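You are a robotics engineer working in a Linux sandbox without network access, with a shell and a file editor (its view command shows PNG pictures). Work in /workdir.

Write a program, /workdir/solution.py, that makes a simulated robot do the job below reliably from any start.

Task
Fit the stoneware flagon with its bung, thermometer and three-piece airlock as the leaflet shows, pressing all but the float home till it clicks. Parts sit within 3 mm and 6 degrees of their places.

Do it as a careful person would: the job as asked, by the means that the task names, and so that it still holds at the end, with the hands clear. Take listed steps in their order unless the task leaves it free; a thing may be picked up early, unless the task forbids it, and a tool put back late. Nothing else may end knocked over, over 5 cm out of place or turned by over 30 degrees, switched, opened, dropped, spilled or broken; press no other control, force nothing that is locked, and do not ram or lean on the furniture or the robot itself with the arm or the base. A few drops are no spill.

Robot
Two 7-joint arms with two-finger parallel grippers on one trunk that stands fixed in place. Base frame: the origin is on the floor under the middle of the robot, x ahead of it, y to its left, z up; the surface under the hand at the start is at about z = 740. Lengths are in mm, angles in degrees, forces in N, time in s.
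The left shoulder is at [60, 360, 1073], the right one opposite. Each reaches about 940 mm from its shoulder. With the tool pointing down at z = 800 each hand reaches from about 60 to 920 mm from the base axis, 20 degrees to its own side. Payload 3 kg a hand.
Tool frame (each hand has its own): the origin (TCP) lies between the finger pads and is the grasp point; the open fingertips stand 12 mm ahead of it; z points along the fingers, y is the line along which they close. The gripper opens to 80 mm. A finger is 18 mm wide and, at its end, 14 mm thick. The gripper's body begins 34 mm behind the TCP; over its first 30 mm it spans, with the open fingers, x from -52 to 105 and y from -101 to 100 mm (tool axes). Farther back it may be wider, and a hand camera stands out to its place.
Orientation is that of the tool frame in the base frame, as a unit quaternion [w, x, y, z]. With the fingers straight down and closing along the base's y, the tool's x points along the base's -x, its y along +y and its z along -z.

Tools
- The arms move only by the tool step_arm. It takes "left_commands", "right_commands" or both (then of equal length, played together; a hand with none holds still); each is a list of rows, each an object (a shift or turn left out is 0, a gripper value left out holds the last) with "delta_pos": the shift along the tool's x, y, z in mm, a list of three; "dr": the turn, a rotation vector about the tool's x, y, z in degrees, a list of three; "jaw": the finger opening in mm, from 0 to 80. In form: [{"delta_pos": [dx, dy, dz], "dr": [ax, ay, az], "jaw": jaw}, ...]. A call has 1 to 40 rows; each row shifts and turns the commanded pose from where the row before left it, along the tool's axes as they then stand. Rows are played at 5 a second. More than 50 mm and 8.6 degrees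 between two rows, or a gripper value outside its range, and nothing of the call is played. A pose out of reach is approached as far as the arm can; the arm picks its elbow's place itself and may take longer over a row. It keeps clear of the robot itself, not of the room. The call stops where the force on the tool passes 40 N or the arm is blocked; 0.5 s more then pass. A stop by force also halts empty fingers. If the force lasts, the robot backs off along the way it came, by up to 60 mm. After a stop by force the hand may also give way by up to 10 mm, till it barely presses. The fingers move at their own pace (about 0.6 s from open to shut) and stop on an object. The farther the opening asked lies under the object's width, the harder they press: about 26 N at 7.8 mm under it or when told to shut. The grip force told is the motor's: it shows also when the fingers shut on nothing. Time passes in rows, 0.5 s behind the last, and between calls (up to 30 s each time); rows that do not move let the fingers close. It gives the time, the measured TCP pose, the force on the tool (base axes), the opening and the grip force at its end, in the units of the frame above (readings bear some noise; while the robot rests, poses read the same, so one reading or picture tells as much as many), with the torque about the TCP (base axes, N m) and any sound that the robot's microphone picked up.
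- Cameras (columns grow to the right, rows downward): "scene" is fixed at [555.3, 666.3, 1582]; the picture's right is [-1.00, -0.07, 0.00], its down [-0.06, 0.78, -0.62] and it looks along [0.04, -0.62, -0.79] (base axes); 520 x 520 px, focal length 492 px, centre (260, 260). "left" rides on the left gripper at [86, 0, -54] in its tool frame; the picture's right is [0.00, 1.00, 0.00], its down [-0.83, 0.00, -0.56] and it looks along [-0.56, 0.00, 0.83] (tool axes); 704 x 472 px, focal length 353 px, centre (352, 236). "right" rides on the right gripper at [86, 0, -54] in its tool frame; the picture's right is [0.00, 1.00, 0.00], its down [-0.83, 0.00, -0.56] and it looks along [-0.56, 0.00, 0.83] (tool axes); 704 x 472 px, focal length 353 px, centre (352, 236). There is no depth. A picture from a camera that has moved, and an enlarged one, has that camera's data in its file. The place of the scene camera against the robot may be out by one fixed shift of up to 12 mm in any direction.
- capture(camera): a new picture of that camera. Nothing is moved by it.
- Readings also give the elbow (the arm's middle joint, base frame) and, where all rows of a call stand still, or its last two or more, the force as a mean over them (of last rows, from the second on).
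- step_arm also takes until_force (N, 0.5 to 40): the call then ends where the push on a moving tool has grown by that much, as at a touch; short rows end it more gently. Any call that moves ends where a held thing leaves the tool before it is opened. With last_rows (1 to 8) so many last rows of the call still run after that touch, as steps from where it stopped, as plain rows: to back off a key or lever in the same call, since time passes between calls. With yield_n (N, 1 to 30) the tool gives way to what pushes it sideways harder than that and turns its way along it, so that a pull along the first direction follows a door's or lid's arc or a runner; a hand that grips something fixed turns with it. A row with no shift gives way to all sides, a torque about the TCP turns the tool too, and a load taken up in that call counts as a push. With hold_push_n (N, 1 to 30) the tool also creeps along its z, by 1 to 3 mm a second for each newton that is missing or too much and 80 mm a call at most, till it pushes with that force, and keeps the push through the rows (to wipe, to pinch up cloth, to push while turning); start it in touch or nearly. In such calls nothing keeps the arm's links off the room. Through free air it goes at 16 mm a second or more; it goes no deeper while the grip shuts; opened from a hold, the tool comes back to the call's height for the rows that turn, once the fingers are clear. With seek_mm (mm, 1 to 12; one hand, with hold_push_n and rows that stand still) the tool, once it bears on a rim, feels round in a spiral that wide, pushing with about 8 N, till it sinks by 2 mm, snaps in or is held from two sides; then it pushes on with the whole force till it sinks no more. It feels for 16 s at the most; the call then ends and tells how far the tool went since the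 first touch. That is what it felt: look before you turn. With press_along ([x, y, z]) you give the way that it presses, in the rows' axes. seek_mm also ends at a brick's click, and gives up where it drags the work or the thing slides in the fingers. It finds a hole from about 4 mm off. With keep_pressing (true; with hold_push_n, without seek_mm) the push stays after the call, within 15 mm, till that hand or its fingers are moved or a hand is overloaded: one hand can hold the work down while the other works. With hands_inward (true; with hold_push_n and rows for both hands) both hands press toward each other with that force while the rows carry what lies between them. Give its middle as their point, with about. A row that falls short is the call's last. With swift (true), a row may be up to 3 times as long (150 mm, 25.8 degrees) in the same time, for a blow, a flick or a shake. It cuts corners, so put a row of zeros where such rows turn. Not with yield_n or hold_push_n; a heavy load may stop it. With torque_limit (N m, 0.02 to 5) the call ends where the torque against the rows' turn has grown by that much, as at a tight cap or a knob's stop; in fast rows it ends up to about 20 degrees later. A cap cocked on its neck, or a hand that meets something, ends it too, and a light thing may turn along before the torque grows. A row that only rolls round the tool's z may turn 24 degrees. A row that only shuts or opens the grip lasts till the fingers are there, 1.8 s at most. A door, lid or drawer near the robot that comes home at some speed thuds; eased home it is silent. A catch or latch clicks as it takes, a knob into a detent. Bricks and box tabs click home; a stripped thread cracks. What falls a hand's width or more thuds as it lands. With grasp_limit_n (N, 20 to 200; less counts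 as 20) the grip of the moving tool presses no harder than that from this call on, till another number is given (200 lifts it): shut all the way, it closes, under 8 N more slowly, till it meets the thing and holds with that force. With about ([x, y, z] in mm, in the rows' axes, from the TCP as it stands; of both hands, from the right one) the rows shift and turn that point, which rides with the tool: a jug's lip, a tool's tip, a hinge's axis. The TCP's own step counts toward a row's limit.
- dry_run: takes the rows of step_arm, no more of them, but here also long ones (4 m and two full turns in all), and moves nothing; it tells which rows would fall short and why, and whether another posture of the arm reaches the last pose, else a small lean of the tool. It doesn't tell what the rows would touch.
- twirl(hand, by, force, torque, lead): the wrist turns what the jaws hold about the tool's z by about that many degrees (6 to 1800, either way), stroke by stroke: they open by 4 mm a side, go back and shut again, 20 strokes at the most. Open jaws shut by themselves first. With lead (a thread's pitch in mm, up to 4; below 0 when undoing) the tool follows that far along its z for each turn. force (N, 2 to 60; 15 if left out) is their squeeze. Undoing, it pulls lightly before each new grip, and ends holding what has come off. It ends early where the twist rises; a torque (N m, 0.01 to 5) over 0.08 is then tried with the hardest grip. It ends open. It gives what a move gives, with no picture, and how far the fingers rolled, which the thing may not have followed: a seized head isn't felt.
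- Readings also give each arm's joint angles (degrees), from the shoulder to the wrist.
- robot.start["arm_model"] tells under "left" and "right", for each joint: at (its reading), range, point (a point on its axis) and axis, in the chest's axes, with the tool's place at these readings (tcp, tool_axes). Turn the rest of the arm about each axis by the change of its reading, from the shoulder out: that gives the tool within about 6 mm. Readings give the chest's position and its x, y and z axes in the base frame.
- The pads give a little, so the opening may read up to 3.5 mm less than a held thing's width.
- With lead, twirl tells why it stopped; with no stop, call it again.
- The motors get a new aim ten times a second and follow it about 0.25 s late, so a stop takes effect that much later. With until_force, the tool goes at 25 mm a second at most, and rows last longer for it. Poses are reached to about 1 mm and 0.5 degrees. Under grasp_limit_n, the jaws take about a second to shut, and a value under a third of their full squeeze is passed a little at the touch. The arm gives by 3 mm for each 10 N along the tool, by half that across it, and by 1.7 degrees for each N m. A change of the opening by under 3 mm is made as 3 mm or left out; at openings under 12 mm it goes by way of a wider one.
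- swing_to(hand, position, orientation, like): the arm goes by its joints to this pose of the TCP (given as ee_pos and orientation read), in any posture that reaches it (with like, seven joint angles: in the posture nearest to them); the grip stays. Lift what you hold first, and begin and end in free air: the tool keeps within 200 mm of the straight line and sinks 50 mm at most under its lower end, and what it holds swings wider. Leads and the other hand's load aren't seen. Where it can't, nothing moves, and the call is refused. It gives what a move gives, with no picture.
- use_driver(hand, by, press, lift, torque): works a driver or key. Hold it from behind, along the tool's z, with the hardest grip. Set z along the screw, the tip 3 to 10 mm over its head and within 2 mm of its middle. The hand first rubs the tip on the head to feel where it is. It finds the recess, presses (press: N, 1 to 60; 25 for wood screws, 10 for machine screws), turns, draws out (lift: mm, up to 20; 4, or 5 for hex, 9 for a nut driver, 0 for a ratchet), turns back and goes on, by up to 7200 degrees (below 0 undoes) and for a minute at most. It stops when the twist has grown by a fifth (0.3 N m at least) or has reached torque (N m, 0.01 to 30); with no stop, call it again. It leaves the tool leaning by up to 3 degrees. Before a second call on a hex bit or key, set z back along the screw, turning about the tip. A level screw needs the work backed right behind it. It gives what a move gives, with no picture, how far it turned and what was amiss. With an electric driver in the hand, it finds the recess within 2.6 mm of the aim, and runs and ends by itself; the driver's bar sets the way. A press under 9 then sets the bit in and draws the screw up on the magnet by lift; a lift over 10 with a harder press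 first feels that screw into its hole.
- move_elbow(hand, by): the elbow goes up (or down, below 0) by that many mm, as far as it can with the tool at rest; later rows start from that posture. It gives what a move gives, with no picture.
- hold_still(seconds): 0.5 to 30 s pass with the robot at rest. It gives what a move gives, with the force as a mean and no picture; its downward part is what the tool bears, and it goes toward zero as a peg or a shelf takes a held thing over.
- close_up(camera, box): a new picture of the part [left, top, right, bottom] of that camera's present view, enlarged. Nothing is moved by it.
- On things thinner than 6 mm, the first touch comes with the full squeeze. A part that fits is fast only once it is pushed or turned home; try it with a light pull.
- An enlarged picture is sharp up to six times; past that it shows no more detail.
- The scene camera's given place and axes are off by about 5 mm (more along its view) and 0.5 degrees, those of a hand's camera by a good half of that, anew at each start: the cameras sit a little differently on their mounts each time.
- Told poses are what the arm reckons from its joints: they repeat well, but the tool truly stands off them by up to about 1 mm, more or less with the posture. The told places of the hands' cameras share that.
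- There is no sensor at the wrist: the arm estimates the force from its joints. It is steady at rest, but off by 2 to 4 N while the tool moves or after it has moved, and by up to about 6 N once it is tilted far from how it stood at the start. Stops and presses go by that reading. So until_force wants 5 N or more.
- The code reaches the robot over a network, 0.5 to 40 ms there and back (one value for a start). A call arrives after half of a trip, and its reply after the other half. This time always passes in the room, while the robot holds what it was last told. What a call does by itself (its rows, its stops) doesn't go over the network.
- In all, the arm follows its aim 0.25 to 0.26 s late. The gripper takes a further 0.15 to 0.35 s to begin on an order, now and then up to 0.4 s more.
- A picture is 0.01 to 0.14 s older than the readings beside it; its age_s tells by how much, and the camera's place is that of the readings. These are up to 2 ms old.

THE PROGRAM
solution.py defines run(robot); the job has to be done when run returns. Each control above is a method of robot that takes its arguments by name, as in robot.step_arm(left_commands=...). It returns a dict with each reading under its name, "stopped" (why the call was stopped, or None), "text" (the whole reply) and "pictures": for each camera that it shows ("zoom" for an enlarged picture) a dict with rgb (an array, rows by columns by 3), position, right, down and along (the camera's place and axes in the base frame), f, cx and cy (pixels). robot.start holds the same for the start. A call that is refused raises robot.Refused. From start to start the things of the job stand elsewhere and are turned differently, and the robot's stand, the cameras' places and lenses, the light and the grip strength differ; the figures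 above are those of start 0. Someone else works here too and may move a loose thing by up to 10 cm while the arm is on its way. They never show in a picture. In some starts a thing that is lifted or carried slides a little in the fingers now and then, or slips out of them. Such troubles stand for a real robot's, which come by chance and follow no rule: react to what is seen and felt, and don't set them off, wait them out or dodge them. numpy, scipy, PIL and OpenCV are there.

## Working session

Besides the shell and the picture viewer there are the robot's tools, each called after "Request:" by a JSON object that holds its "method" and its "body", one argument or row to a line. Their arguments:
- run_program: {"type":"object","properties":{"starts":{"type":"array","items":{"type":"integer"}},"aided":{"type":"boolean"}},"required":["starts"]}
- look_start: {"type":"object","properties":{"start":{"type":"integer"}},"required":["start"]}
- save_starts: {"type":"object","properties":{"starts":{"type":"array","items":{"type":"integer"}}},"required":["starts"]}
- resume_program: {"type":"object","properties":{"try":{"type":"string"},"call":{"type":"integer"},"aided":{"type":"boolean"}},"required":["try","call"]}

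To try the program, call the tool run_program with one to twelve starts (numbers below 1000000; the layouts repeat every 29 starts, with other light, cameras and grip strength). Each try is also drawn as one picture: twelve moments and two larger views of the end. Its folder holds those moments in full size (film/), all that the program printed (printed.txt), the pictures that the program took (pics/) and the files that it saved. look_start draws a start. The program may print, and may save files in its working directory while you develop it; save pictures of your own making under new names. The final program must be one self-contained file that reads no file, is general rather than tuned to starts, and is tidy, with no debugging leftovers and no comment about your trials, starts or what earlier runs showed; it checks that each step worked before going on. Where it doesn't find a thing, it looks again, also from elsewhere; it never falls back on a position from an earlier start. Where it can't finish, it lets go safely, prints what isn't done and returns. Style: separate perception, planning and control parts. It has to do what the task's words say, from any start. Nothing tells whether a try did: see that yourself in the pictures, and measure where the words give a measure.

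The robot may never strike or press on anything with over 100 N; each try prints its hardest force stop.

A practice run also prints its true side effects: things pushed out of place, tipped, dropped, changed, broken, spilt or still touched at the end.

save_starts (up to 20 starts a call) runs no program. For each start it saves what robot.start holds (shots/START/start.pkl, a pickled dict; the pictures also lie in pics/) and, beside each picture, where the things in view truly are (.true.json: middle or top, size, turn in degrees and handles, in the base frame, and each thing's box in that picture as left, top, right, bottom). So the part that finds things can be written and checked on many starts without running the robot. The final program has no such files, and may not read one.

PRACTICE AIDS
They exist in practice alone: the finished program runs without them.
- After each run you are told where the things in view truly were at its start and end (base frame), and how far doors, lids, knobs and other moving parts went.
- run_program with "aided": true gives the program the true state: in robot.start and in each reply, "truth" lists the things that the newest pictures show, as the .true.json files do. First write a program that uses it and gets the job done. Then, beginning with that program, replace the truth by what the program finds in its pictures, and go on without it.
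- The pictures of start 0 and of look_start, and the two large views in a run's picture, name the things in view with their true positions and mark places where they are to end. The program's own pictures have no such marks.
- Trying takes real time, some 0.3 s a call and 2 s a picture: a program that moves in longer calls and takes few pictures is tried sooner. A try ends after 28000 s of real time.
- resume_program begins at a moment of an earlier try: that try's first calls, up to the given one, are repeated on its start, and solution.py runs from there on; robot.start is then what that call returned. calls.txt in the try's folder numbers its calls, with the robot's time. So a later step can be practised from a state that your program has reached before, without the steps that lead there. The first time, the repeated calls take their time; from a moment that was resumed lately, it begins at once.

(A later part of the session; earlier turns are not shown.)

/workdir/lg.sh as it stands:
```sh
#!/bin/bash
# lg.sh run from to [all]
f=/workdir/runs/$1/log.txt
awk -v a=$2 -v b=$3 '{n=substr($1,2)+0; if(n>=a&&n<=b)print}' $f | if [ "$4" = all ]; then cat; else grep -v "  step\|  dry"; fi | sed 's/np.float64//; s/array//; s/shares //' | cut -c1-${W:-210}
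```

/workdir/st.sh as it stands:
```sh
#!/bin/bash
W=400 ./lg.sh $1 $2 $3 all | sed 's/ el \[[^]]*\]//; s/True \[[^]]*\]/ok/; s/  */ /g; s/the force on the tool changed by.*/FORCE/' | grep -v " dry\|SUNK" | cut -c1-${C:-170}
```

```bash
cd /workdir && ./lg.sh 029_start14 230 640 | grep -v "move_elbow\|SUNK\|forget\|flagon" | sed 's/True \[[^]]*\]/ok/; s/  */ /g' | cut -c1-175 | grep -n "" | sed -n '1,95p'
```

```text
1:[232 t325] find_at_seat thermometer ok n 88 [735.2 79.7 862.9] ERR [-0.8 -0.3 -0.1] tilt 0.9/0 off seat [-
2:[233 t330] PRINT FLIP cup 90
3:[234 t330] PLAN pick_to_move ('cup', True) ((1.5), 'right', ([ 554.2, -188.8, 757.2, 82.5, 13. ]), 'theta', 103, 'short', 0) 4.7s
4:[240 t343] confirm cup ok n 247 [ 549.5 -207.4 755.6] ERR [-0.5 -0.4 -0.4] tilt 90.6/90 
5:[243 t350] confirm cup ok n 241 [ 549.8 -207. 756.3] ERR [-0.2 -0. 0.3] tilt 91.1/90 
6:[247 t353] measure_hold cup ok n 209 [ 549.6 -206.9 786.1] ERR [0.6 0.1 0.1] tilt 91.2/90 pad [-0.7 -0.2 57.6] tip [56.2 -0. 15.7] tilt 102.1 roll 0.2
7:[248 t353] PLAN set_down_held ('right',) ((3.1), 'right', ([500. , 0. , 761.1, 39.3, 12.1]), 'theta', 102, 'short', 0.0) 0.5s
8:[257 t374] search cup ok n 248 [484.6 -12.9 755.5] ERR [-0.4 0.1 -0.5] tilt 90.9/90 
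9:[260 t382] PRINT FLIP cup 91
10:[261 t382] PLAN pick_to_move ('cup', True) ((1.2), 'right', ([498.8, -1.2, 758.2, 39.4, 7. ]), 'theta', 96, 'short', 0) 5.8s
11:[267 t395] confirm cup ok n 248 [484.3 -12.7 755.7] ERR [-0.7 0.3 -0.3] tilt 90.9/90 
12:[270 t402] confirm cup ok n 242 [485. -12.5 755.9] ERR [ 0. 0.5 -0.1] tilt 90.8/90 
13:[274 t406] measure_hold cup ok n 205 [485.1 -12.7 786.3] ERR [0.1 0.3 0.3] tilt 90.9/90 pad [ 0.2 -0.2 56.6] tip [56.3 0.2 8.7] tilt 96.0 roll 0.0
14:[275 t406] PLAN set_down_held ('right',) ((3.3), 'right', ([500. , 0. , 760.2, 99.3, 6. ]), 'theta', 96, 'short', 0.0) 0.5s
15:[284 t428] search cup ok n 248 [503.2 -18.2 755.9] ERR [ 0.2 -1.2 -0.1] tilt 91.0/90 
16:[286 t435] PRINT FLIP cup 91
17:[287 t435] PLAN pick_to_move ('cup', True) ((1.3), 'left', ([500.2, -0.5, 758.6, -80.4, 7. ]), 'theta', -82, 'short', 0) 5.7s
18:[293 t448] confirm cup ok n 314 [503.7 -17.7 756.2] ERR [ 0.7 -0.7 0.2] tilt 89.6/90 
19:[296 t456] confirm cup ok n 297 [503.4 -18.1 756.1] ERR [ 0.4 -1.1 0.1] tilt 89.8/90 
20:[300 t459] measure_hold cup ok n 255 [503.7 -17.8 786.3] ERR [ 0.7 -0.8 0.3] tilt 90.0/90 pad [-0.7 0.1 57.5] tip [-57.2 -0. -3.4] tilt -83.0 roll 0.2
21:[301 t459] PLAN set_down_held ('left',) ((3.1), 'left', ([500. , 0. , 761.1, -39.3, 7. ]), 'theta', -83, 'short', 0.0) 0.5s
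22:[309 t471] search cup ok n 319 [510.7 -16.5 756. ] ERR [ 0.7 -0.5 -0. ] tilt 90.0/90 
23:[311 t477] PRINT FLIP cup 90
24:[312 t477] PLAN pick_to_move ('cup', True) ((1.2), 'left', ([496.9, -5.3, 758.9, -39.2, 7. ]), 'theta', -83, 'short', 0) 6.0s
25:[318 t491] confirm cup ok n 314 [510.5 -16.4 756.4] ERR [ 0.5 -0.4 0.4] tilt 89.6/90 
26:[321 t498] confirm cup ok n 297 [510.5 -16.6 756.2] ERR [ 0.5 -0.6 0.2] tilt 89.9/90 
27:[325 t501] measure_hold cup ok n 254 [510.3 -17. 785.4] ERR [ 1.3 -1. 0.4] tilt 89.9/90 pad [-0.5 0.2 56.9] tip [-56.6 0.3 -3.1] tilt -83.3 roll -0.1
28:[326 t501] PLAN set_down_held ('left',) ((3.5), 'left', ([500. , 0. , 761. , 20.7, 6.7]), 'theta', -83, 'short', 0.0) 0.6s
29:[335 t523] search cup ok n 323 [517. 4.3 756.3] ERR [1. 0.3 0.3] tilt 90.1/90 
30:[335 t523] ATTEMPT cup
31:[338 t529] PLAN pick_to_fit ('cup', False) ((2.9), 'left', ([ 495.5, -3.8, 758.4, -159.3, 45. ]), 'theta', -45, 'short', 0) 1.1s
32:[344 t544] confirm cup ok n 314 [515.9 3.7 756.7] ERR [-0.1 -0.3 0.7] tilt 89.5/90 
33:[348 t555] confirm cup ok n 243 [516. 4.1 756.2] ERR [0. 0.1 0.2] tilt 89.8/90 
34:[352 t558] measure_hold cup ok n 212 [516.6 4.5 786. ] ERR [ 0.6 0.5 -0. ] tilt 90.4/90 pad [-0. 0.1 59.7] tip [42.2 -0.1 45.2] tilt -45.0 roll -0.0
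35:[353 t558] PLAN place_held ('left',) ((2.9), 'left', ([725.4, 54.4, 905.8, -90. , -45. ]), 'theta', -45, 'short', 0) 0.6s
36:[359 t567] measure_hold cup ok n 223 [ 726. 88.7 1000.6] ERR [-0. -0.3 0.6] tilt 19.9/20 pad [-0.3 0.2 59.8] tip [42.1 -0.3 45.4] tilt -45.1 roll 0.1
37:[364 t573] measure_hold cup ok n 197 [726.7 51.5 930.7] ERR [ 0.7 -0.5 -0.3] tilt 0.3/0 pad [-0.6 -0.2 59.7] tip [42.1 0.2 45.3] tilt -45.4 roll -0.1
38:[369 t579] measure_hold cup ok n 91 [726.2 52.7 884.5] ERR [ 0.2 -0.3 0.5] tilt 0.8/0 pad [-0.3 -0.2 59.7] tip [41.9 -0. 45.5] tilt -44.9 roll 0.3
39:[387 t597] find_at_seat cup ok n 255 [725.9 52.2 882.9] ERR [-0.1 -0.8 -0.1] tilt 0.3/0 off seat [-0. 0.1 0.1]
40:[388 t602] PRINT FLIP float 0
41:[389 t602] PLAN pick_to_move ('float', True) ((3.1), 'left', ([708.2, 238.2, 781. , -60. , -35. ]), 'theta', 145, 'short', 0) 4.6s
42:[395 t614] confirm float ok n 194 [707.9 235.6 759. ] ERR [ 0.9 -0.4 0. ] tilt 0.0/0 
43:[399 t625] confirm float ok n 191 [707.4 235.9 759.2] ERR [ 0.4 -0.1 0.2] tilt 0.0/0 
44:[403 t628] measure_hold float ok n 156 [707.3 236.3 789.2] ERR [ 0.3 -0.7 0.2] tilt 0.2/0 pad [ 0.1 0.1 37.9] tip [21.8 -0.3 34.1] tilt 145.0 roll 0.3
45:[404 t628] PLAN set_down_held ('left',) ((5.8), 'left', ([440. , 0. , 756.9, 16.5, 55. ]), 'theta', 145, 'short', 0.0) 0.6s
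46:[416 t658] search float ok n 190 [419.4 -12.1 751. ] ERR [ 0.4 0.9 -0. ] tilt 90.1/90 
47:[422 t671] PRINT FLIP float 90
48:[423 t671] PLAN pick_to_move ('float', True) ((2.2), 'right', ([435.9, -6.9, 754.5, 17.3, 7. ]), 'theta', 97, 'short', 0) 6.5s
49:[429 t686] confirm float ok n 272 [418.5 -12.3 750.5] ERR [-0.5 0.7 -0.5] tilt 90.8/90 
50:[431 t692] confirm float ok n 271 [418.8 -12.7 750. ] ERR [-0.2 0.3 -1. ] tilt 89.4/90 
51:[435 t695] measure_hold float ok n 240 [419.5 -12.9 779.5] ERR [ 0.5 0.1 -0.5] tilt 89.6/90 pad [-2.1 -0.1 35.3] tip [34.7 0.4 9.6] tilt 97.5 roll -0.5
52:[436 t695] PLAN set_down_held ('right',) ((3.1), 'right', ([500. , 0. , 757. , 39.3, 7.5]), 'theta', 97, 'short', 0.0) 0.6s
53:[445 t715] search float ok n 272 [487. -10.6 750.5] ERR [ 0. -0.6 -0.5] tilt 90.7/90 
54:[447 t722] PRINT FLIP float 91
55:[448 t722] PLAN pick_to_move ('float', True) ((2.2), 'right', ([500.4, 0.3, 754.5, 39.1, 7. ]), 'theta', 96, 'short', 0) 6.5s
56:[455 t737] confirm float ok n 272 [486.8 -10.3 750.4] ERR [-0.2 -0.3 -0.6] tilt 90.9/90 
57:[457 t743] confirm float ok n 271 [487.4 -10.1 749.8] ERR [ 0.4 -0.1 -1.2] tilt 89.5/90 
58:[461 t746] measure_hold float ok n 246 [486.8 -11. 779.8] ERR [-0.2 0. -0.2] tilt 89.1/90 pad [-1.6 0.1 37. ] tip [36.4 0.5 9.6] tilt 97.8 roll -0.8
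59:[462 t746] PLAN set_down_held ('right',) ((3.2), 'right', ([500. , 0. , 756.5, 99.3, 7.8]), 'theta', 98, 'short', 0.0) 0.6s
60:[471 t768] search float ok n 272 [501.7 -19.9 750.5] ERR [-0.3 -0.9 -0.5] tilt 90.9/90 
61:[473 t775] PRINT FLIP float 91
62:[474 t775] PLAN pick_to_move ('float', True) ((2.3), 'right', ([499.2, -2.8, 754.5, 98.1, 7. ]), 'theta', 96, 'short', 0) 4.2s
63:[481 t790] confirm float ok n 272 [501.7 -19.9 750.6] ERR [-0.3 -0.9 -0.4] tilt 90.9/90 
64:[484 t797] confirm float ok n 271 [501.6 -18.9 750.2] ERR [-0.4 0.1 -0.8] tilt 89.7/90 
65:[488 t800] measure_hold float ok n 243 [501.5 -19.5 780.1] ERR [-0.5 0.5 0.1] tilt 89.5/90 pad [-1.1 -0.4 36. ] tip [35.6 0.4 8.8] tilt 97.5 roll 0.0
66:[489 t800] PLAN set_down_held ('right',) ((3.5), 'right', ([500. , 0. , 756. , -20.7, 7.5]), 'theta', 98, 'short', 0.0) 0.6s
67:[498 t824] search float ok n 191 [484.6 10.3 750.8] ERR [-0.4 0.3 -0.2] tilt 93.0/90 
68:[498 t824] ATTEMPT float
69:[503 t832] PLAN pick_to_fit ('float', False) ((3.9), 'left', ([504.6, 2.5, 756.4, -21.3, 30. ]), 'theta', -60, 'short', 0) 1.4s
70:[510 t845] confirm float ok n 190 [486. 9.8 750.6] ERR [ 1. -0.2 -0.4] tilt 89.5/90 
71:[513 t851] confirm float ok n 272 [485.6 9.7 751.1] ERR [ 0.6 -0.3 0.1] tilt 87.1/90 
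72:[517 t855] measure_hold float ok n 246 [485.2 10.2 781.1] ERR [0.2 0.2 0.1] tilt 85.6/90 pad [-1.9 -0.2 39.3] tip [31.4 0.6 26.7] tilt -55.6 roll -0.5
73:[518 t855] PLAN place_held ('left',) ((10.2), 'left', ([724.2, 56.2, 939.2, -75. , -55.6]), 'theta', -56, 'short', 17.22) 0.6s
74:[524 t862] measure_hold float ok n 161 [ 716.1 88.6 1051.7] ERR [0.1 1.6 0.7] tilt 30.2/35 pad [-0.6 0.1 39.2] tip [31.8 0.2 26. ] tilt -55.0 roll -0.4
75:[529 t868] measure_hold float ok n 157 [726.6 48.8 960.5] ERR [ 0.6 -1.2 0.5] tilt 3.9/5 pad [-2.1 -0.2 38.9] tip [29. -0.4 29.1] tilt -51.1 roll 0.7
76:[540 t883] find_at_seat float ok n 76 [726.8 50.1 900. ] ERR [ 0.8 -0.9 0. ] tilt 1.1/0 off seat [ 0.8 -2.1 0. ]
77:[541 t887] PRINT FLIP cap 0
78:[542 t887] PLAN pick_to_move ('cap', True) ((4.0), 'left', ([784.7, 343.1, 758.8, -52.5, -35. ]), 'theta', 145, 'short', 0) 4.1s
79:[548 t900] confirm cap ok n 516 [784.1 340.5 746.6] ERR [ 1.1 -0.5 -0.4] tilt 0.0/0 
80:[552 t911] confirm cap False [0.19] n 512 [784.1 339. 746.5] ERR [ 1.1 -2. -0.5] tilt 0.0/0 
81:[552 t911] PRINT FLIP the cap is not between the fingers
82:[557 t916] search cap ok n 504 [785.7 342. 746.5] ERR [ 2.7 1. -0.5] tilt 0.0/0 
83:[559 t921] PRINT FLIP cap 0
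84:[560 t921] PLAN pick_to_move ('cap', True) ((4.2), 'left', ([784.5, 340.7, 758.8, 45. , -35. ]), 'theta', 145, 'short', 0) 4.1s
85:[566 t934] confirm cap ok n 515 [784.2 341.9 746.6] ERR [ 1.2 0.9 -0.4] tilt 0.0/0 
86:[569 t940] confirm cap False [0.38] n 512 [785.7 344.4 746.6] ERR [ 2.7 3.4 -0.4] tilt 0.0/0 
87:[569 t940] PRINT FLIP the cap is not between the fingers
88:[575 t949] search cap ok n 479 [780.6 341.7 746.5] ERR [-2.4 0.7 -0.5] tilt 0.0/0 
89:[577 t954] PRINT FLIP cap 0
90:[578 t954] PLAN pick_to_move ('cap', True) ((5.7), 'left', ([780.6, 339.9, 758.8, 90. , -35. ]), 'theta', 145, 'short', 0) 4.1s
91:[584 t967] confirm cap ok n 516 [783.6 342.6 746.6] ERR [ 0.6 1.6 -0.4] tilt 0.0/0 
92:[588 t978] confirm cap ok n 510 [782.8 344.4 746.7] ERR [-0.2 3.4 -0.3] tilt 0.0/0 
93:[592 t981] measure_hold cap ok n 497 [783.8 343.2 776.3] ERR [0.8 3.2 0.3] tilt 0.8/0 pad [-0.8 0.5 16.2] tip [ 9.9 -0.9 15.8] tilt 144.0 roll 0.3
94:[593 t981] PLAN set_down_held ('left',) ((5.7), 'left', ([440. , 0. , 761.8, 16.5, 54. ]), 'theta', 144, 'short', 0.0) 0.9s
95:[605 t1011] search cap ok n 368 [455.2 0.6 746.5] ERR [0.2 0.6 0.5] tilt 180.0/180 
```

```bash
cd /workdir && ./lg.sh 029_start14 605 800 | grep -v "move_elbow\|forget\|flagon" | sed 's/True \[[^]]*\]/ok/; s/  */ /g' | cut -c1-185 | sed -n '1,60p'; C=150 ./st.sh 029_start14 593 604
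```

```text
[605 t1011] search cap ok n 368 [455.2 0.6 746.5] ERR [0.2 0.6 0.5] tilt 180.0/180 
[611 t1023] PRINT FLIP cap 180
[611 t1023] ATTEMPT cap
[611 t1023] PLAN pick_to_fit ('cap', False) None 0.3s
[612 t1023] PLAN pick_to_move ('cap', False) ((4.3), 'right', ([457.4, -0.6, 757. , -30. , 55. ]), 'theta', -125, 'short', 0) 2.9s
[621 t1044] confirm cap ok n 367 [455. -0.4 746.5] ERR [ 0. -0.4 0.5] tilt 180.0/180 
[625 t1055] confirm cap ok n 332 [454.5 0.1 746.5] ERR [-0.5 0.1 0.5] tilt 180.0/180 
[629 t1059] measure_hold cap ok n 339 [455.6 -0.2 775.2] ERR [ 0.6 -0.2 -0.8] tilt 171.4/180 pad [-0.7 -0.3 -3.7] tip [-3. -0.1 5.3] tilt -116.3 roll 0.1
[629 t1059] PLAN place_held ('right',) None 0.0s
[630 t1059] PLAN set_down_held ('right',) ((4.4), 'right', ([500. , 0. , 764. , 99.3, -26.3]), 'theta', -116, 'short', 0.0) 0.6s
[642 t1090] search cap ok n 369 [500.7 8.4 758.4] ERR [-0.3 0.4 -0.6] tilt 90.4/90 
[642 t1090] ATTEMPT cap
[645 t1096] PLAN pick_to_fit ('cap', False) ((3.1), 'right', ([499.1, 17. , 760.9, 100.4, 30. ]), 'theta', -60, 'short', 0) 0.7s
[652 t1109] confirm cap False [0.35] n 510 [501. 7.8 759.5] ERR [-0. -0.2 0.5] tilt 90.2/90 
[653 t1109] search cap False [0.34, 0.16, 0.21] n 512 [501.4 7.4 761.1] ERR [ 0.4 -0.6 2.1] tilt 93.1/90 
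[654 t1109] find_at_seat cap False [0.0, 0.0, 0.0] n 0 [726. 52.2 919. ] ERR [225. 44.2 160. ] tilt 0.0/90 off seat [0. 0. 0.]
[654 t1109] PRINT cap: the cap is not where it was
[654 t1109] ATTEMPT cap
[660 t1119] search cap ok n 515 [501.9 9.3 758.8] ERR [ 0.9 1.3 -0.2] tilt 89.6/90 
[663 t1124] PLAN pick_to_fit ('cap', False) ((5.1), 'right', ([500.3, 17.9, 761.4, 100.7, 30. ]), 'theta', -60, 'short', 0) 0.7s
[669 t1135] confirm cap False [0.4] n 513 [500.9 7.8 759.4] ERR [-0.1 -0.2 0.4] tilt 90.3/90 
[670 t1135] search cap False [0.34, 0.13, 0.18] n 511 [501.4 7.6 761.1] ERR [ 0.4 -0.4 2.1] tilt 92.8/90 
[671 t1135] find_at_seat cap False [0.0, 0.0, 0.0] n 0 [726. 52.2 919. ] ERR [225. 44.2 160. ] tilt 0.0/90 off seat [0. 0. 0.]
[671 t1135] PRINT cap: the cap is not where it was
[671 t1135] ATTEMPT cap
[676 t1143] search cap ok n 514 [499.2 9.1 758.5] ERR [-1.8 1.1 -0.5] tilt 89.9/90 
[679 t1147] PLAN pick_to_fit ('cap', False) ((3.6), 'left', ([501. , -0.6, 760.7, -79.5, 45. ]), 'theta', -45, 'short', 0) 0.7s
[685 t1159] confirm cap ok n 514 [501.6 7.5 760. ] ERR [ 0.6 -0.5 1. ] tilt 90.3/90 
[689 t1170] confirm cap ok n 368 [501.1 7.9 761.5] ERR [ 0.1 -0.1 2.5] tilt 87.5/90 
[693 t1174] measure_hold cap ok n 162 [501. 8. 790.7] ERR [-0. -0. 1.7] tilt 88.6/90 pad [-0.6 0.8 13.9] tip [ 8.9 -0.1 13.8] tilt -43.5 roll 0.4
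[694 t1174] PLAN place_held ('left',) ((5.7), 'left', ([726.1, 55.2, 928.6, -90. , -43.5]), 'theta', -43, 'short', 0.0) 0.6s
[700 t1182] measure_hold cap ok n 339 [ 726. 81.4 1062.6] ERR [-0. 0.4 1.6] tilt 16.8/160 pad [-1.2 1.4 13.7] tip [ 7.7 -0. 14.4] tilt -41.6 roll 0.4
[705 t1187] measure_hold cap ok n 339 [726.6 52. 949.3] ERR [ 0.6 -0. 1.3] tilt 0.5/177 pad [-1.1 1.6 13.5] tip [ 7.5 -0.3 14.4] tilt -41.5 roll 0.4
[709 t1191] SUNK -2.9
[710 t1208] SUNK -2.0
[712 t1209] measure_hold cap ok n 346 [728.5 54.4 934.9] ERR [ 0.5 1.4 -0.1] tilt 0.1/179 pad [-0.1 0.4 14.3] tip [ 9.2 -0.3 14. ] tilt -41.4 roll 0.4
[716 t1213] SUNK -1.0
[717 t1230] SUNK -0.7
[719 t1232] measure_hold cap ok n 469 [727.5 49.3 938.7] ERR [ 0.5 -1.7 2.7] tilt 8.1/180 pad [-1.8 2.9 12.2] tip [ 3.9 -0. 15.1] tilt -33.4 roll 0.6
[723 t1236] SUNK -4.9
[724 t1253] SUNK -2.6
[726 t1254] measure_hold cap ok n 473 [725.9 49.8 933.9] ERR [-0.1 -4.2 -0.1] tilt 0.8/180 pad [-2.2 4.4 14.2] tip [ 3.6 0.1 17.6] tilt -32.7 roll 0.5
[730 t1258] SUNK -0.9
[731 t1276] SUNK -0.8
[733 t1277] measure_hold cap ok n 474 [726. 55.7 935.2] ERR [-0. -2.3 0.2] tilt 0.6/180 pad [-0.4 3.7 14.3] tip [ 4.5 0.1 17.1] tilt -32.2 roll 0.4
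[737 t1281] SUNK -0.8
[738 t1298] SUNK -0.6
[740 t1299] measure_hold cap ok n 473 [728.3 51.3 935.6] ERR [ 0.3 -3.7 -0.4] tilt 0.9/180 pad [ 0.2 5. 14.3] tip [ 3. -0. 17.8] tilt -31.0 roll 0.3
[744 t1304] SUNK -0.7
[745 t1321] SUNK -0.4
[747 t1322] measure_hold cap ok n 469 [726.6 52.5 935.5] ERR [ 0.6 -5.5 -0.5] tilt 1.3/180 pad [-0.1 6.3 14.4] tip [ 1.8 0.5 18.6] tilt -30.0 roll 0.1
[751 t1326] SUNK -0.7
[752 t1343] SUNK -0.3
[754 t1344] measure_hold cap ok n 472 [727.4 51.6 935.6] ERR [ 0.4 -4.4 -0.4] tilt 0.8/180 pad [ 0.2 4.8 14.4] tip [ 2.8 0.3 17.9] tilt -29.2 roll 0.2
[758 t1349] SUNK -0.5
[759 t1366] SUNK -0.4
[760 t1367] PRINT cap: the cap does not go in
[760 t1367] ATTEMPT cap
[761 t1367] PLAN place_held ('left',) ((5.5), 'left', ([721.7, 47.6, 929.5, 45. , -29.2]), 'theta', -29, 'short', 0.0) 0.5s
[767 t1375] measure_hold cap ok n 471 [ 707.7 34.2 1063.5] ERR [1.7 2.2 0.5] tilt 4.5/175 pad [ 1.7 2.5 13.9] tip [ 4.1 -0. 16.6] tilt -29.1 roll 0.5
[593 t981] PLAN set_down_held ('left',) ((5.7), 'left', ([440. , 0. , 761.8, 16.5, 54. ]), 'theta', 144, 'short', 0.0) 0.9s
[594 t984] step l 9 [782.9 342.3 964.9] F [-0.1 -0.4 -1.8] w 36.9 J [ 18 42 -12 76 -28 71 110] 
[595 t990] step l 24 [439.6 0. 962.8] F [ 0.2 -0.6 -1.5] w 36.9 J [ 32 4 12 131 -2 45 92] 
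[596 t993] step l 12 [440.7 -0. 964.3] F [-1.5 -1.5 -1.3] w 36.9 J [ 17 14 11 123 52 72 44] 
[597 t994] step l 7 [439.9 0.1 964.4] F [-2. -1.5 -2.3] w 36.9 J [ 19 26 13 104 32 91 37] 
[598 t995] step l 2 [440.2 0.2 956.4] F [-1.5 -1.2 -0.4] w 36.9 J [ 19 26 12 105 32 90 37] 
[599 t1003] step l 9 [438.7 -0.5 787.1] F [-1. -0.2 1.5] w 36.9 J [ 21 45 12 102 30 76 30] 
[600 t1005] step l 10 [440.3 -0.2 760. ] F [-1.1 -1.3 -0.6] w 36.9 J [ 21 48 11 100 30 75 29] 
[601 t1007] step l 3 [440.4 -0.1 759.9] F [-1.2 -1.6 -1.3] w 47.8 J [ 21 48 11 100 30 75 28] 
[602 t1009] step l 9 [439.9 0.4 879.2] F [-2.4 -0.4 -2.2] w 47.8 J [ 19 34 13 105 31 84 33] 
[603 t1011] step l 3 [440.4 0. 879.3] F [-2.7 -0.5 -1.6] w 79.8 J [ 19 34 13 105 31 84 33] 
```

```bash
cd /workdir && ls && wc -l src/*.py && cat src/10_head.py src/20_shapes.py src/25_link.py
```

```text
__pycache__
dev.py
ed.py
ex1.py
ex2.py
ex3.py
ex4.py
ex5.py
ex6.py
ex7.py
ex8.py
ex9.py
lg.sh
lib0.py
mk.sh
mont.py
pics
resume.pkl
runs
script.py
shots
sm.py
solution.py
src
src_bak1
st.sh
start0
t1.py
t10.py
t11.py
t12.py
t13.py
t14.py
t15.py
t16.py
t17.py
t18.py
t19.py
t2.py
t20.py
t21.py
t22.py
t23.py
t24.py
t25.py
t26.py
t27.py
t28.py
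t29.py
t3.py
t30.py
t31.py
t4.py
t5.py
t6.py
t7.py
t8.py
t9.py
v
    75 src/10_head.py
   301 src/20_shapes.py
    40 src/25_link.py
   268 src/30_vision.py
   226 src/40_scene.py
   155 src/45_eyes.py
   459 src/50_plan.py
   398 src/60_control.py
   129 src/90_dev.py
  2051 total
"""Fit a stoneware flagon with its bung, thermometer and three-piece airlock.

The file has four parts: the shapes of the things, perception (finding those shapes in the
hand cameras' pictures), planning (reach, clearance and the choice of grasps) and control.
Lengths are in mm, angles in degrees, forces in N.  A pose is a 4 x 4 matrix; a part's own z
runs along its axis, from the end that goes in first.
"""
import copy
import itertools
from collections import Counter, namedtuple
from dataclasses import dataclass

import cv2
import numpy as np
from scipy.spatial.transform import Rotation

X, Y, Z = np.eye(3)
TABLE_Z = 740.0
PAD_Z = 3.0         # the middle of the finger pads, along the tool's z
HANDS = ("left", "right")


def unit(v):
    v = np.asarray(v, float)
    return v / np.maximum(np.linalg.norm(v, axis=-1, keepdims=True), 1e-9)


def make_pose(position=(0, 0, 0), rotation=np.eye(3)):
    pose = np.eye(4)
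    pose[:3, :3], pose[:3, 3] = rotation, position
    return pose


def turn(axis, degrees):
    return Rotation.from_rotvec(np.asarray(axis, float) * degrees, degrees=True).as_matrix()


def turn_between(first, second):
    """Rotation vector, in the base frame, that takes one pose's axes to the other's."""
    return Rotation.from_matrix(second[:3, :3] @ first[:3, :3].T).as_rotvec(degrees=True)


def axes_along(z, x_hint=None):
    """Right-handed axes with this z, and x as near to the hint as can be."""
    z = unit(z)
    if x_hint is None:
        x_hint = X if abs(z[0]) < 0.9 else Y
    x = unit(x_hint - z * (z @ x_hint))
    return np.stack([x, np.cross(z, x), z], axis=1)


def heading(degrees):
    return turn(Z, degrees)[:, 0]


def angle(a, b):
    return float(np.degrees(np.arccos(np.clip(unit(a) @ unit(b), -1, 1))))


def carry(pose, points):
    return np.asarray(points, float) @ pose[:3, :3].T + pose[:3, 3]


def into(pose, points):
    return (np.asarray(points, float) - pose[:3, 3]) @ pose[:3, :3]


def shifted(pose, shift):
    return make_pose(pose[:3, 3] + shift, pose[:3, :3])


def inverse(pose):
    return np.linalg.inv(pose)


# ======================================================================================
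# Shapes
# ======================================================================================

# Colour ranges: log brightness, log red/green and log blue/green, with the table as reference.
COLOURS = {
    "table": ((3.3, 5.3), (-0.47, -0.25), (-0.19, -0.04)),
    "white": ((4.0, 6.5), (-0.17, 0.10), (-0.24, 0.04)),
    "clear": ((4.0, 6.5), (-0.20, 0.16), (-0.24, 0.04)),
    "cream": ((3.9, 5.8), (-0.14, 0.10), (-0.40, -0.18)),
    "glaze": ((3.0, 5.3), (0.16, 0.50), (-0.80, -0.25)),
    "wood": ((3.2, 5.3), (0.18, 0.46), (-0.75, -0.42)),
    "rubber": ((2.8, 5.2), (0.50, 0.92), (-0.80, -0.42)),
    "red": ((2.3, 4.9), (0.55, 1.60), (-0.40, -0.05)),
    "blue": ((3.0, 5.4), (-0.90, -0.25), (0.14, 0.75)),
    "pad": ((2.6, 4.45), (-0.12, 0.16), (-0.22, 0.02)),
    "ink": ((2.0, 4.7), (-0.60, 0.10), (-0.05, 0.70)),
    "steel": ((2.0, 6.5), (-0.60, 0.90), (-0.80, 0.40)),
}
COLOUR_NAMES = list(COLOURS)
COLOUR_RANGES = np.array([COLOURS[name] for name in COLOUR_NAMES], np.float32)

# Points on visible edges, the edge's way there, the side that is not of the colour, and the colour.
Edges = namedtuple("Edges", "points tangents outward colours")


def edge_run(points, tangents, outward, colour):
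    points = np.asarray(points, float).reshape(-1, 3)
    return Edges(points, np.broadcast_to(tangents, points.shape), np.broadcast_to(outward, points.shape),
                 np.full(len(points), COLOUR_NAMES.index(colour)))


def straight_run(start, end, outward, colour, spacing):
    start, end = np.asarray(start, float), np.asarray(end, float)
    count = max(1, round(np.linalg.norm(end - start) / spacing))
    along = (np.arange(count)[:, None] + 0.5) / count
    return edge_run(start + along * (end - start), unit(end - start), outward, colour)


def joined(runs):
    return Edges(*(np.concatenate(column) for column in zip(*runs)))


def picked(edges, keep):
    return Edges(*(column[keep] for column in edges))


def placed(edges, pose):
    return Edges(carry(pose, edges.points), edges.tangents @ pose[:3, :3].T, edges.outward @ pose[:3, :3].T,
                 edges.colours)


def circle(radius, spacing):
    """Radial and tangential unit vectors all round a circle."""
    count = max(12, round(2 * np.pi * radius / spacing))
    phi = 2 * np.pi * np.arange(count) / count
    radial = np.stack([np.cos(phi), np.sin(phi), 0 * phi], axis=1)
    return radial, np.cross(Z, radial)


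class Solid:
    spin_period = 0.0   # the least turn about its z that leaves its look unchanged; 0 if that is not searched for

    def members(self, pose):
        return [(self, pose)]

    def openings(self, eye, spacing):
        return []

    def blocks_view(self, points, margin):
        return self.contains(points, margin)


class Lathe(Solid):
    """A solid of revolution.

    profile: (radius, height, colour of the stretch that starts there), from bottom to top.
    holes: (x, y, z, radius) of round openings in the end faces.
    inside: (radius, height) of rings that are seen through the opening; the first is the edge of its floor.
    """

    def __init__(self, profile, holes=(), inside=(), spin_period=0.0):
        self.outline = np.array([corner[:2] for corner in profile], float)
        self.colours = [corner[2] for corner in profile[:-1]]
        self.holes, self.inside, self.spin_period = holes, inside, spin_period
        self.ways = unit(np.diff(self.outline, axis=0))
        self.normals = np.stack([self.ways[:, 1], -self.ways[:, 0]], axis=1)
        self.radius, self.length = self.outline.max(axis=0)
        self.centre = Z * self.length / 2
        self.size = float(np.hypot(self.radius, self.length / 2))

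    def hull(self):
        """Points all round the corners of the profile."""
        return np.array([radius * heading(phi) + height * Z for radius, height in self.outline
                         for phi in range(0, 360, 30)])

    def radius_at(self, heights):
        rising = self.outline[:, 1] + 1e-6 * np.arange(len(self.outline))
        return np.interp(heights, rising, self.outline[:, 0], left=-1.0, right=-1.0)

    def contains(self, points, margin=0.0):
        height = points[..., 2]
        within = (height > -margin) & (height < self.length + margin)
        radius = self.radius_at(np.clip(height, 0.01, self.length - 0.01))
        return within & (np.hypot(points[..., 0], points[..., 1]) < radius + margin)

    def blocks_view(self, points, margin):
        bore, floor = self.inside[0] if self.inside else (0, 0)
        hollow = (np.hypot(points[..., 0], points[..., 1]) < bore - margin) & (points[..., 2] > floor + margin)
        return self.contains(points, margin) & ~hollow

    def distance(self, points):
        """Distance of the points from the surface, below zero inside."""
        flat = np.stack([np.hypot(points[..., 0], points[..., 1]), points[..., 2]], axis=-1)[..., None, :]
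        start, span = self.outline[:-1], np.diff(self.outline, axis=0)
        along = np.clip(((flat - start) * span).sum(-1) / (span ** 2).sum(-1), 0, 1)
        gap = np.linalg.norm(flat - start - along[..., None] * span, axis=-1).min(-1)
        return np.where(self.contains(points), -gap, gap)

    def edges(self, eye, spacing):
        return joined(self._flanks(eye, spacing) + self._rims(eye, spacing))

    def openings(self, eye, spacing):
        """The centre and the edges of each opening that faces the eye."""
        found = []
        for *centre, radius in self.holes:
            if (eye[2] - centre[2]) * (centre[2] - self.centre[2]) <= 0:
                continue
            radial, tangent = circle(radius, min(spacing, radius / 4))
            runs = [edge_run(centre + radius * radial, tangent, -radial, self.colours[-1])]
            for ring_radius, height in self.inside:
                radial, tangent = circle(ring_radius, spacing)
                points = ring_radius * radial + height * Z
                at_mouth = points + (eye - points) * (centre[2] - height) / (eye[2] - height)
                seen = np.linalg.norm(at_mouth - centre, axis=1) < radius - 0.5
                runs.append(edge_run(points[seen], tangent[seen], radial[seen], self.colours[-1]))
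            found.append((np.array(centre), joined(runs)))
        return found

    def _flanks(self, eye, spacing):
        """The lines along which the view grazes each conical stretch."""
        runs, reach, bearing = [], np.hypot(eye[0], eye[1]), np.arctan2(eye[1], eye[0])
        for (r0, z0), (r1, z1), (nr, nz), colour in zip(self.outline, self.outline[1:], self.normals, self.colours):
            if abs(nr) * reach <= abs(r0 * nr + (z0 - eye[2]) * nz) or np.hypot(r1 - r0, z1 - z0) < spacing / 2:
                continue
            offset = np.arccos((r0 * nr + (z0 - eye[2]) * nz) / (nr * reach))
            for phi in (bearing - offset, bearing + offset):
                radial = np.array([np.cos(phi), np.sin(phi), 0.0])
                runs.append(straight_run(r0 * radial + z0 * Z, r1 * radial + z1 * Z, nr * radial + nz * Z,
                                         colour, spacing))
        return runs

    def _rims(self, eye, spacing):
        """The arcs where two stretches meet at the outline or change colour."""
        runs = []
        for k in range(1, len(self.outline) - 1):
            radius, height = self.outline[k]
            radial, tangent = circle(radius, spacing)
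            points = radius * radial + height * Z
            below, above = (n[0] * radial + n[1] * Z for n in self.normals[k - 1:k + 1])
            faces = [((eye - points) * normal).sum(1) > 0 for normal in (below, above)]
            if self.ways[k - 1, 0] * self.ways[k, 1] > self.ways[k - 1, 1] * self.ways[k, 0]:
                for keep, colour in ((faces[0] & ~faces[1], self.colours[k - 1]),
                                     (faces[1] & ~faces[0], self.colours[k])):
                    runs.append(edge_run(points[keep], tangent[keep], unit(below + above)[keep], colour))
            if self.colours[k - 1] != self.colours[k]:
                keep = faces[0] & faces[1]
                upward = self.ways[k, 0] * radial[keep] + self.ways[k, 1] * Z
                marked_below = COLOUR_NAMES.index(self.colours[k - 1]) > COLOUR_NAMES.index(self.colours[k])
                runs.append(edge_run(points[keep], tangent[keep], upward if marked_below else -upward,
                                     self.colours[k - 1] if marked_below else self.colours[k]))
        return runs


class Prism(Solid):
    """A convex polygon in y and z (corners anticlockwise), drawn out to both sides along x."""

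    def __init__(self, corners, half_width, colour, seen_face=None):
        self.corners, self.half_width = np.array(corners, float), half_width
        self.colour, self.seen_face = colour, seen_face
        ways = unit(np.roll(self.corners, -1, axis=0) - self.corners)
        self.normals = np.vstack([np.stack([0 * ways[:, 0], ways[:, 1], -ways[:, 0]], axis=1), X, -X])
        self.levels = np.append((self.normals[:-2, 1:] * self.corners).sum(1), [half_width, half_width])
        self.centre = np.append(0.0, self.corners.mean(axis=0))
        self.size = float(np.hypot(half_width, np.linalg.norm(self.corners - self.centre[1:], axis=1).max()))

    def hull(self):
        return np.array([[x, *corner] for corner in self.corners for x in (-self.half_width, self.half_width)])

    def contains(self, points, margin=0.0):
        return (points @ self.normals.T - self.levels).max(-1) < margin

    def distance(self, points):
        heights = points @ self.normals.T - self.levels
        across, along = heights[..., :-2].max(-1), heights[..., -2:].max(-1)
        return np.where((across > 0) & (along > 0), np.hypot(across, along), np.maximum(across, along))

    def edges(self, eye, spacing):
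        count, runs = len(self.corners), []
        facing = self.normals @ eye > self.levels
        if self.seen_face is not None:
            facing &= np.arange(count + 2) == self.seen_face
        for k, corner in enumerate(self.corners):
            following = self.corners[(k + 1) % count]
            ridges = [((k - 1) % count, k, [-self.half_width, *corner], [self.half_width, *corner]),
                      (k, count, [self.half_width, *corner], [self.half_width, *following]),
                      (k, count + 1, [-self.half_width, *corner], [-self.half_width, *following])]
            for one, other, start, end in ridges:
                if facing[one] != facing[other]:
                    shown = one if facing[one] else other
                    outward = np.cross(np.subtract(end, start), self.normals[shown])
                    outward *= np.sign(outward @ self.normals[one + other - shown])
                    runs.append(straight_run(start, end, unit(outward), self.colour, spacing))
        return joined(runs or [edge_run([], X, X, self.colour)])


class Stack(Solid):
    """Solids that move as one, each given with its pose in the stack's frame."""

    spin_period = 360.0

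    def __init__(self, solids):
        self.solids = solids
        self.centre = Z * self.hull()[:, 2].mean()
        self.size = max(shape.size for shape, _ in solids)

    def members(self, pose):
        return [(shape, pose @ offset) for shape, offset in self.solids]

    def hull(self):
        return np.vstack([carry(offset, shape.hull()) for shape, offset in self.solids])


BIG_HOLE, SMALL_HOLE = -12.0, 17.0      # along the bung's x
SHAPES = {
    "flagon": Lathe([(0, 0, "cream"), (70, 0, "cream"), (74, 4, "cream"), (74, 66, "glaze"), (73.3, 74, "glaze"),
                     (66, 87, "glaze"), (50, 96, "glaze"), (32, 102, "glaze"), (32, 118, "glaze"), (0, 118, None)],
                    holes=[(0, 0, 117.8, 25.8)]),
    "bung": Lathe([(0, 0, "rubber"), (20.8, 0, "rubber"), (23.8, 5, "rubber"), (23.8, 16, "rubber"),
                   (28.5, 16, "rubber"), (28.5, 28.8, "rubber"), (27.3, 30, "rubber"), (0, 30, None)],
                  holes=[(x, 0, z, radius) for x, radius in ((BIG_HOLE, 5.1), (SMALL_HOLE, 2.7)) for z in (0, 30)],
                  spin_period=360.0),
    "thermometer": Lathe([(0, 0, "steel"), (0.6, 0, "steel"), (2.1, 4, "steel"), (2.1, 66, "blue"), (6, 66, "blue"),
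                          (6, 72, "white"), (6.35, 72.5, "white"), (6.35, 104.5, "white"), (6, 105, "blue"),
                          (6, 111, "blue"), (4.5, 113, "blue"), (0, 113, None)]),
    "cup": Lathe([(0, 0, "clear"), (3.4, 0, "clear"), (4.8, 5, "clear"), (4.8, 28, "clear"), (14, 28, "clear"),
                  (16, 30, "clear"), (16, 53.1, "ink"), (16, 53.9, "clear"), (16, 77.7, "clear"), (0, 77.7, None)],
                 holes=[(0, 0, 77.7, 14.1)], inside=[(14, 30), (16, 32), (5.5, 70.5), (4, 73)]),
    "float": Lathe([(0, 0, "white"), (10.5, 0, "white"), (10.5, 36.5, "white"), (9, 38, "white"), (0, 38, None)],
                   holes=[(0, 0, 0, 9.2)]),
    "cap": Lathe([(0, 0, "red"), (18.9, 0, "red"), (19, 12, "red"), (17.7, 13, "red"), (0, 13, None)],
                 holes=[(*10.9 * heading(30 * k)[:2], 13, 0.9) for k in range(12)] + [(0, 0, 0, 16.5)],
                 spin_period=30.0),
    "block": Prism([(-30, 0), (30, 0), (30, 36), (-30, 36)], 65.0, "wood"),
    "leaflet": Prism([(-96, 0), (96, 0), (45, 265)], 210.0, "white", seen_face=2),
}
PARTS = ("bung", "thermometer", "cup", "float", "cap")
FINGER = (Prism([(0, -5.5), (14.3, -5.5), (14.3, 11), (0, 11)], 8.75, "pad"),
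          Prism([(8, -34), (27, -34), (16, -5.5), (8, -5.5)], 10.0, "white"))


@dataclass(frozen=True)
class Looks:
    """How a thing is searched for."""
    mark: tuple         # a point of it ...
    colour: str         # ... that shows this colour from all sides
    rests: tuple        # the leans of its axis at which it can rest on the table
    grain: float        # step of the search
    good: float = 0.55  # share of its edges that a true fit finds


LOOKS = {
    "leaflet": Looks((0, -70, 50), "white", (0,), 12.0, 0.3),
    "flagon": Looks((0, 0, 85), "glaze", (0,), 7.0, 0.3),
    "block": Looks((0, 0, 18), "wood", (0,), 5.0),
    "bung": Looks((0, 0, 20), "rubber", (0, 180, 68, 90), 3.5),
    "cap": Looks((0, 0, 7), "red", (0, 180, 90), 3.0),
    "thermometer": Looks((0, 0, 109), "blue", (0, 87), 2.0, 0.5),
    "cup": Looks((0, 0, 42), "clear", (90, 180), 3.0),
    "float": Looks((0, 0, 19), "white", (0, 90, 180), 2.5),
}


@dataclass(frozen=True)
class Fitting:
    """Where a part belongs and how it is handled."""
    host: str           # the thing that takes it
    seat: tuple         # its origin in the host's frame when it is home
    depth: float        # how far it goes in
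    finger_stop: float  # the fingertips stay above this height on it
    clicks: bool = True
    snug: bool = False  # it has next to no lead-in, so its seat is felt for


FITTINGS = {
    "bung": Fitting("flagon", (0, 0, 102), 16, 18.5),
    "thermometer": Fitting("bung", (SMALL_HOLE, 0, -36), 66, 80),
    "cup": Fitting("bung", (BIG_HOLE, 0, 2), 28, 47),
    "float": Fitting("cup", (0, 0, 37), 41, 26, clicks=False),
    "cap": Fitting("cup", (0, 0, 68.5), 9.2, 1.5, snug=True),
}


class Setback(Exception):
    """A step did not work out; the job takes stock and tries again."""


class Link:
    """The robot and its latest readings."""

    def __init__(self, robot):
        self.robot, self.reading = robot, dict(robot.start)
        self.clicks = 0

    def call(self, control, **arguments):
        try:
            reply = getattr(self.robot, control)(**arguments)
        except self.robot.Refused as refusal:
            raise Setback(f"{control} was refused: {refusal}") from refusal
        self.reading.update(reply)
        self.clicks += any(line.startswith("heard") and "snap" in line for line in reply["text"].splitlines())
        return reply

    def tool(self, hand):
        return make_pose(self.reading[f"{hand}_ee_pos"],
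                         Rotation.from_quat(np.roll(self.reading[f"{hand}_orientation"], -1)).as_matrix())

    def opening(self, hand):
        return self.reading[f"{hand}_grip_width"]

    def force(self, hand):
        return np.array(self.reading[f"{hand}_contact_force"])

    def joints(self, hand):
        return self.reading[f"{hand}_joint angles"]

    def shoulder(self, hand):
        chest = make_pose(self.reading["chest position"], np.transpose(self.reading["chest axes"]))
        return carry(chest, self.reading["arm_model"][hand]["point"][0])
```

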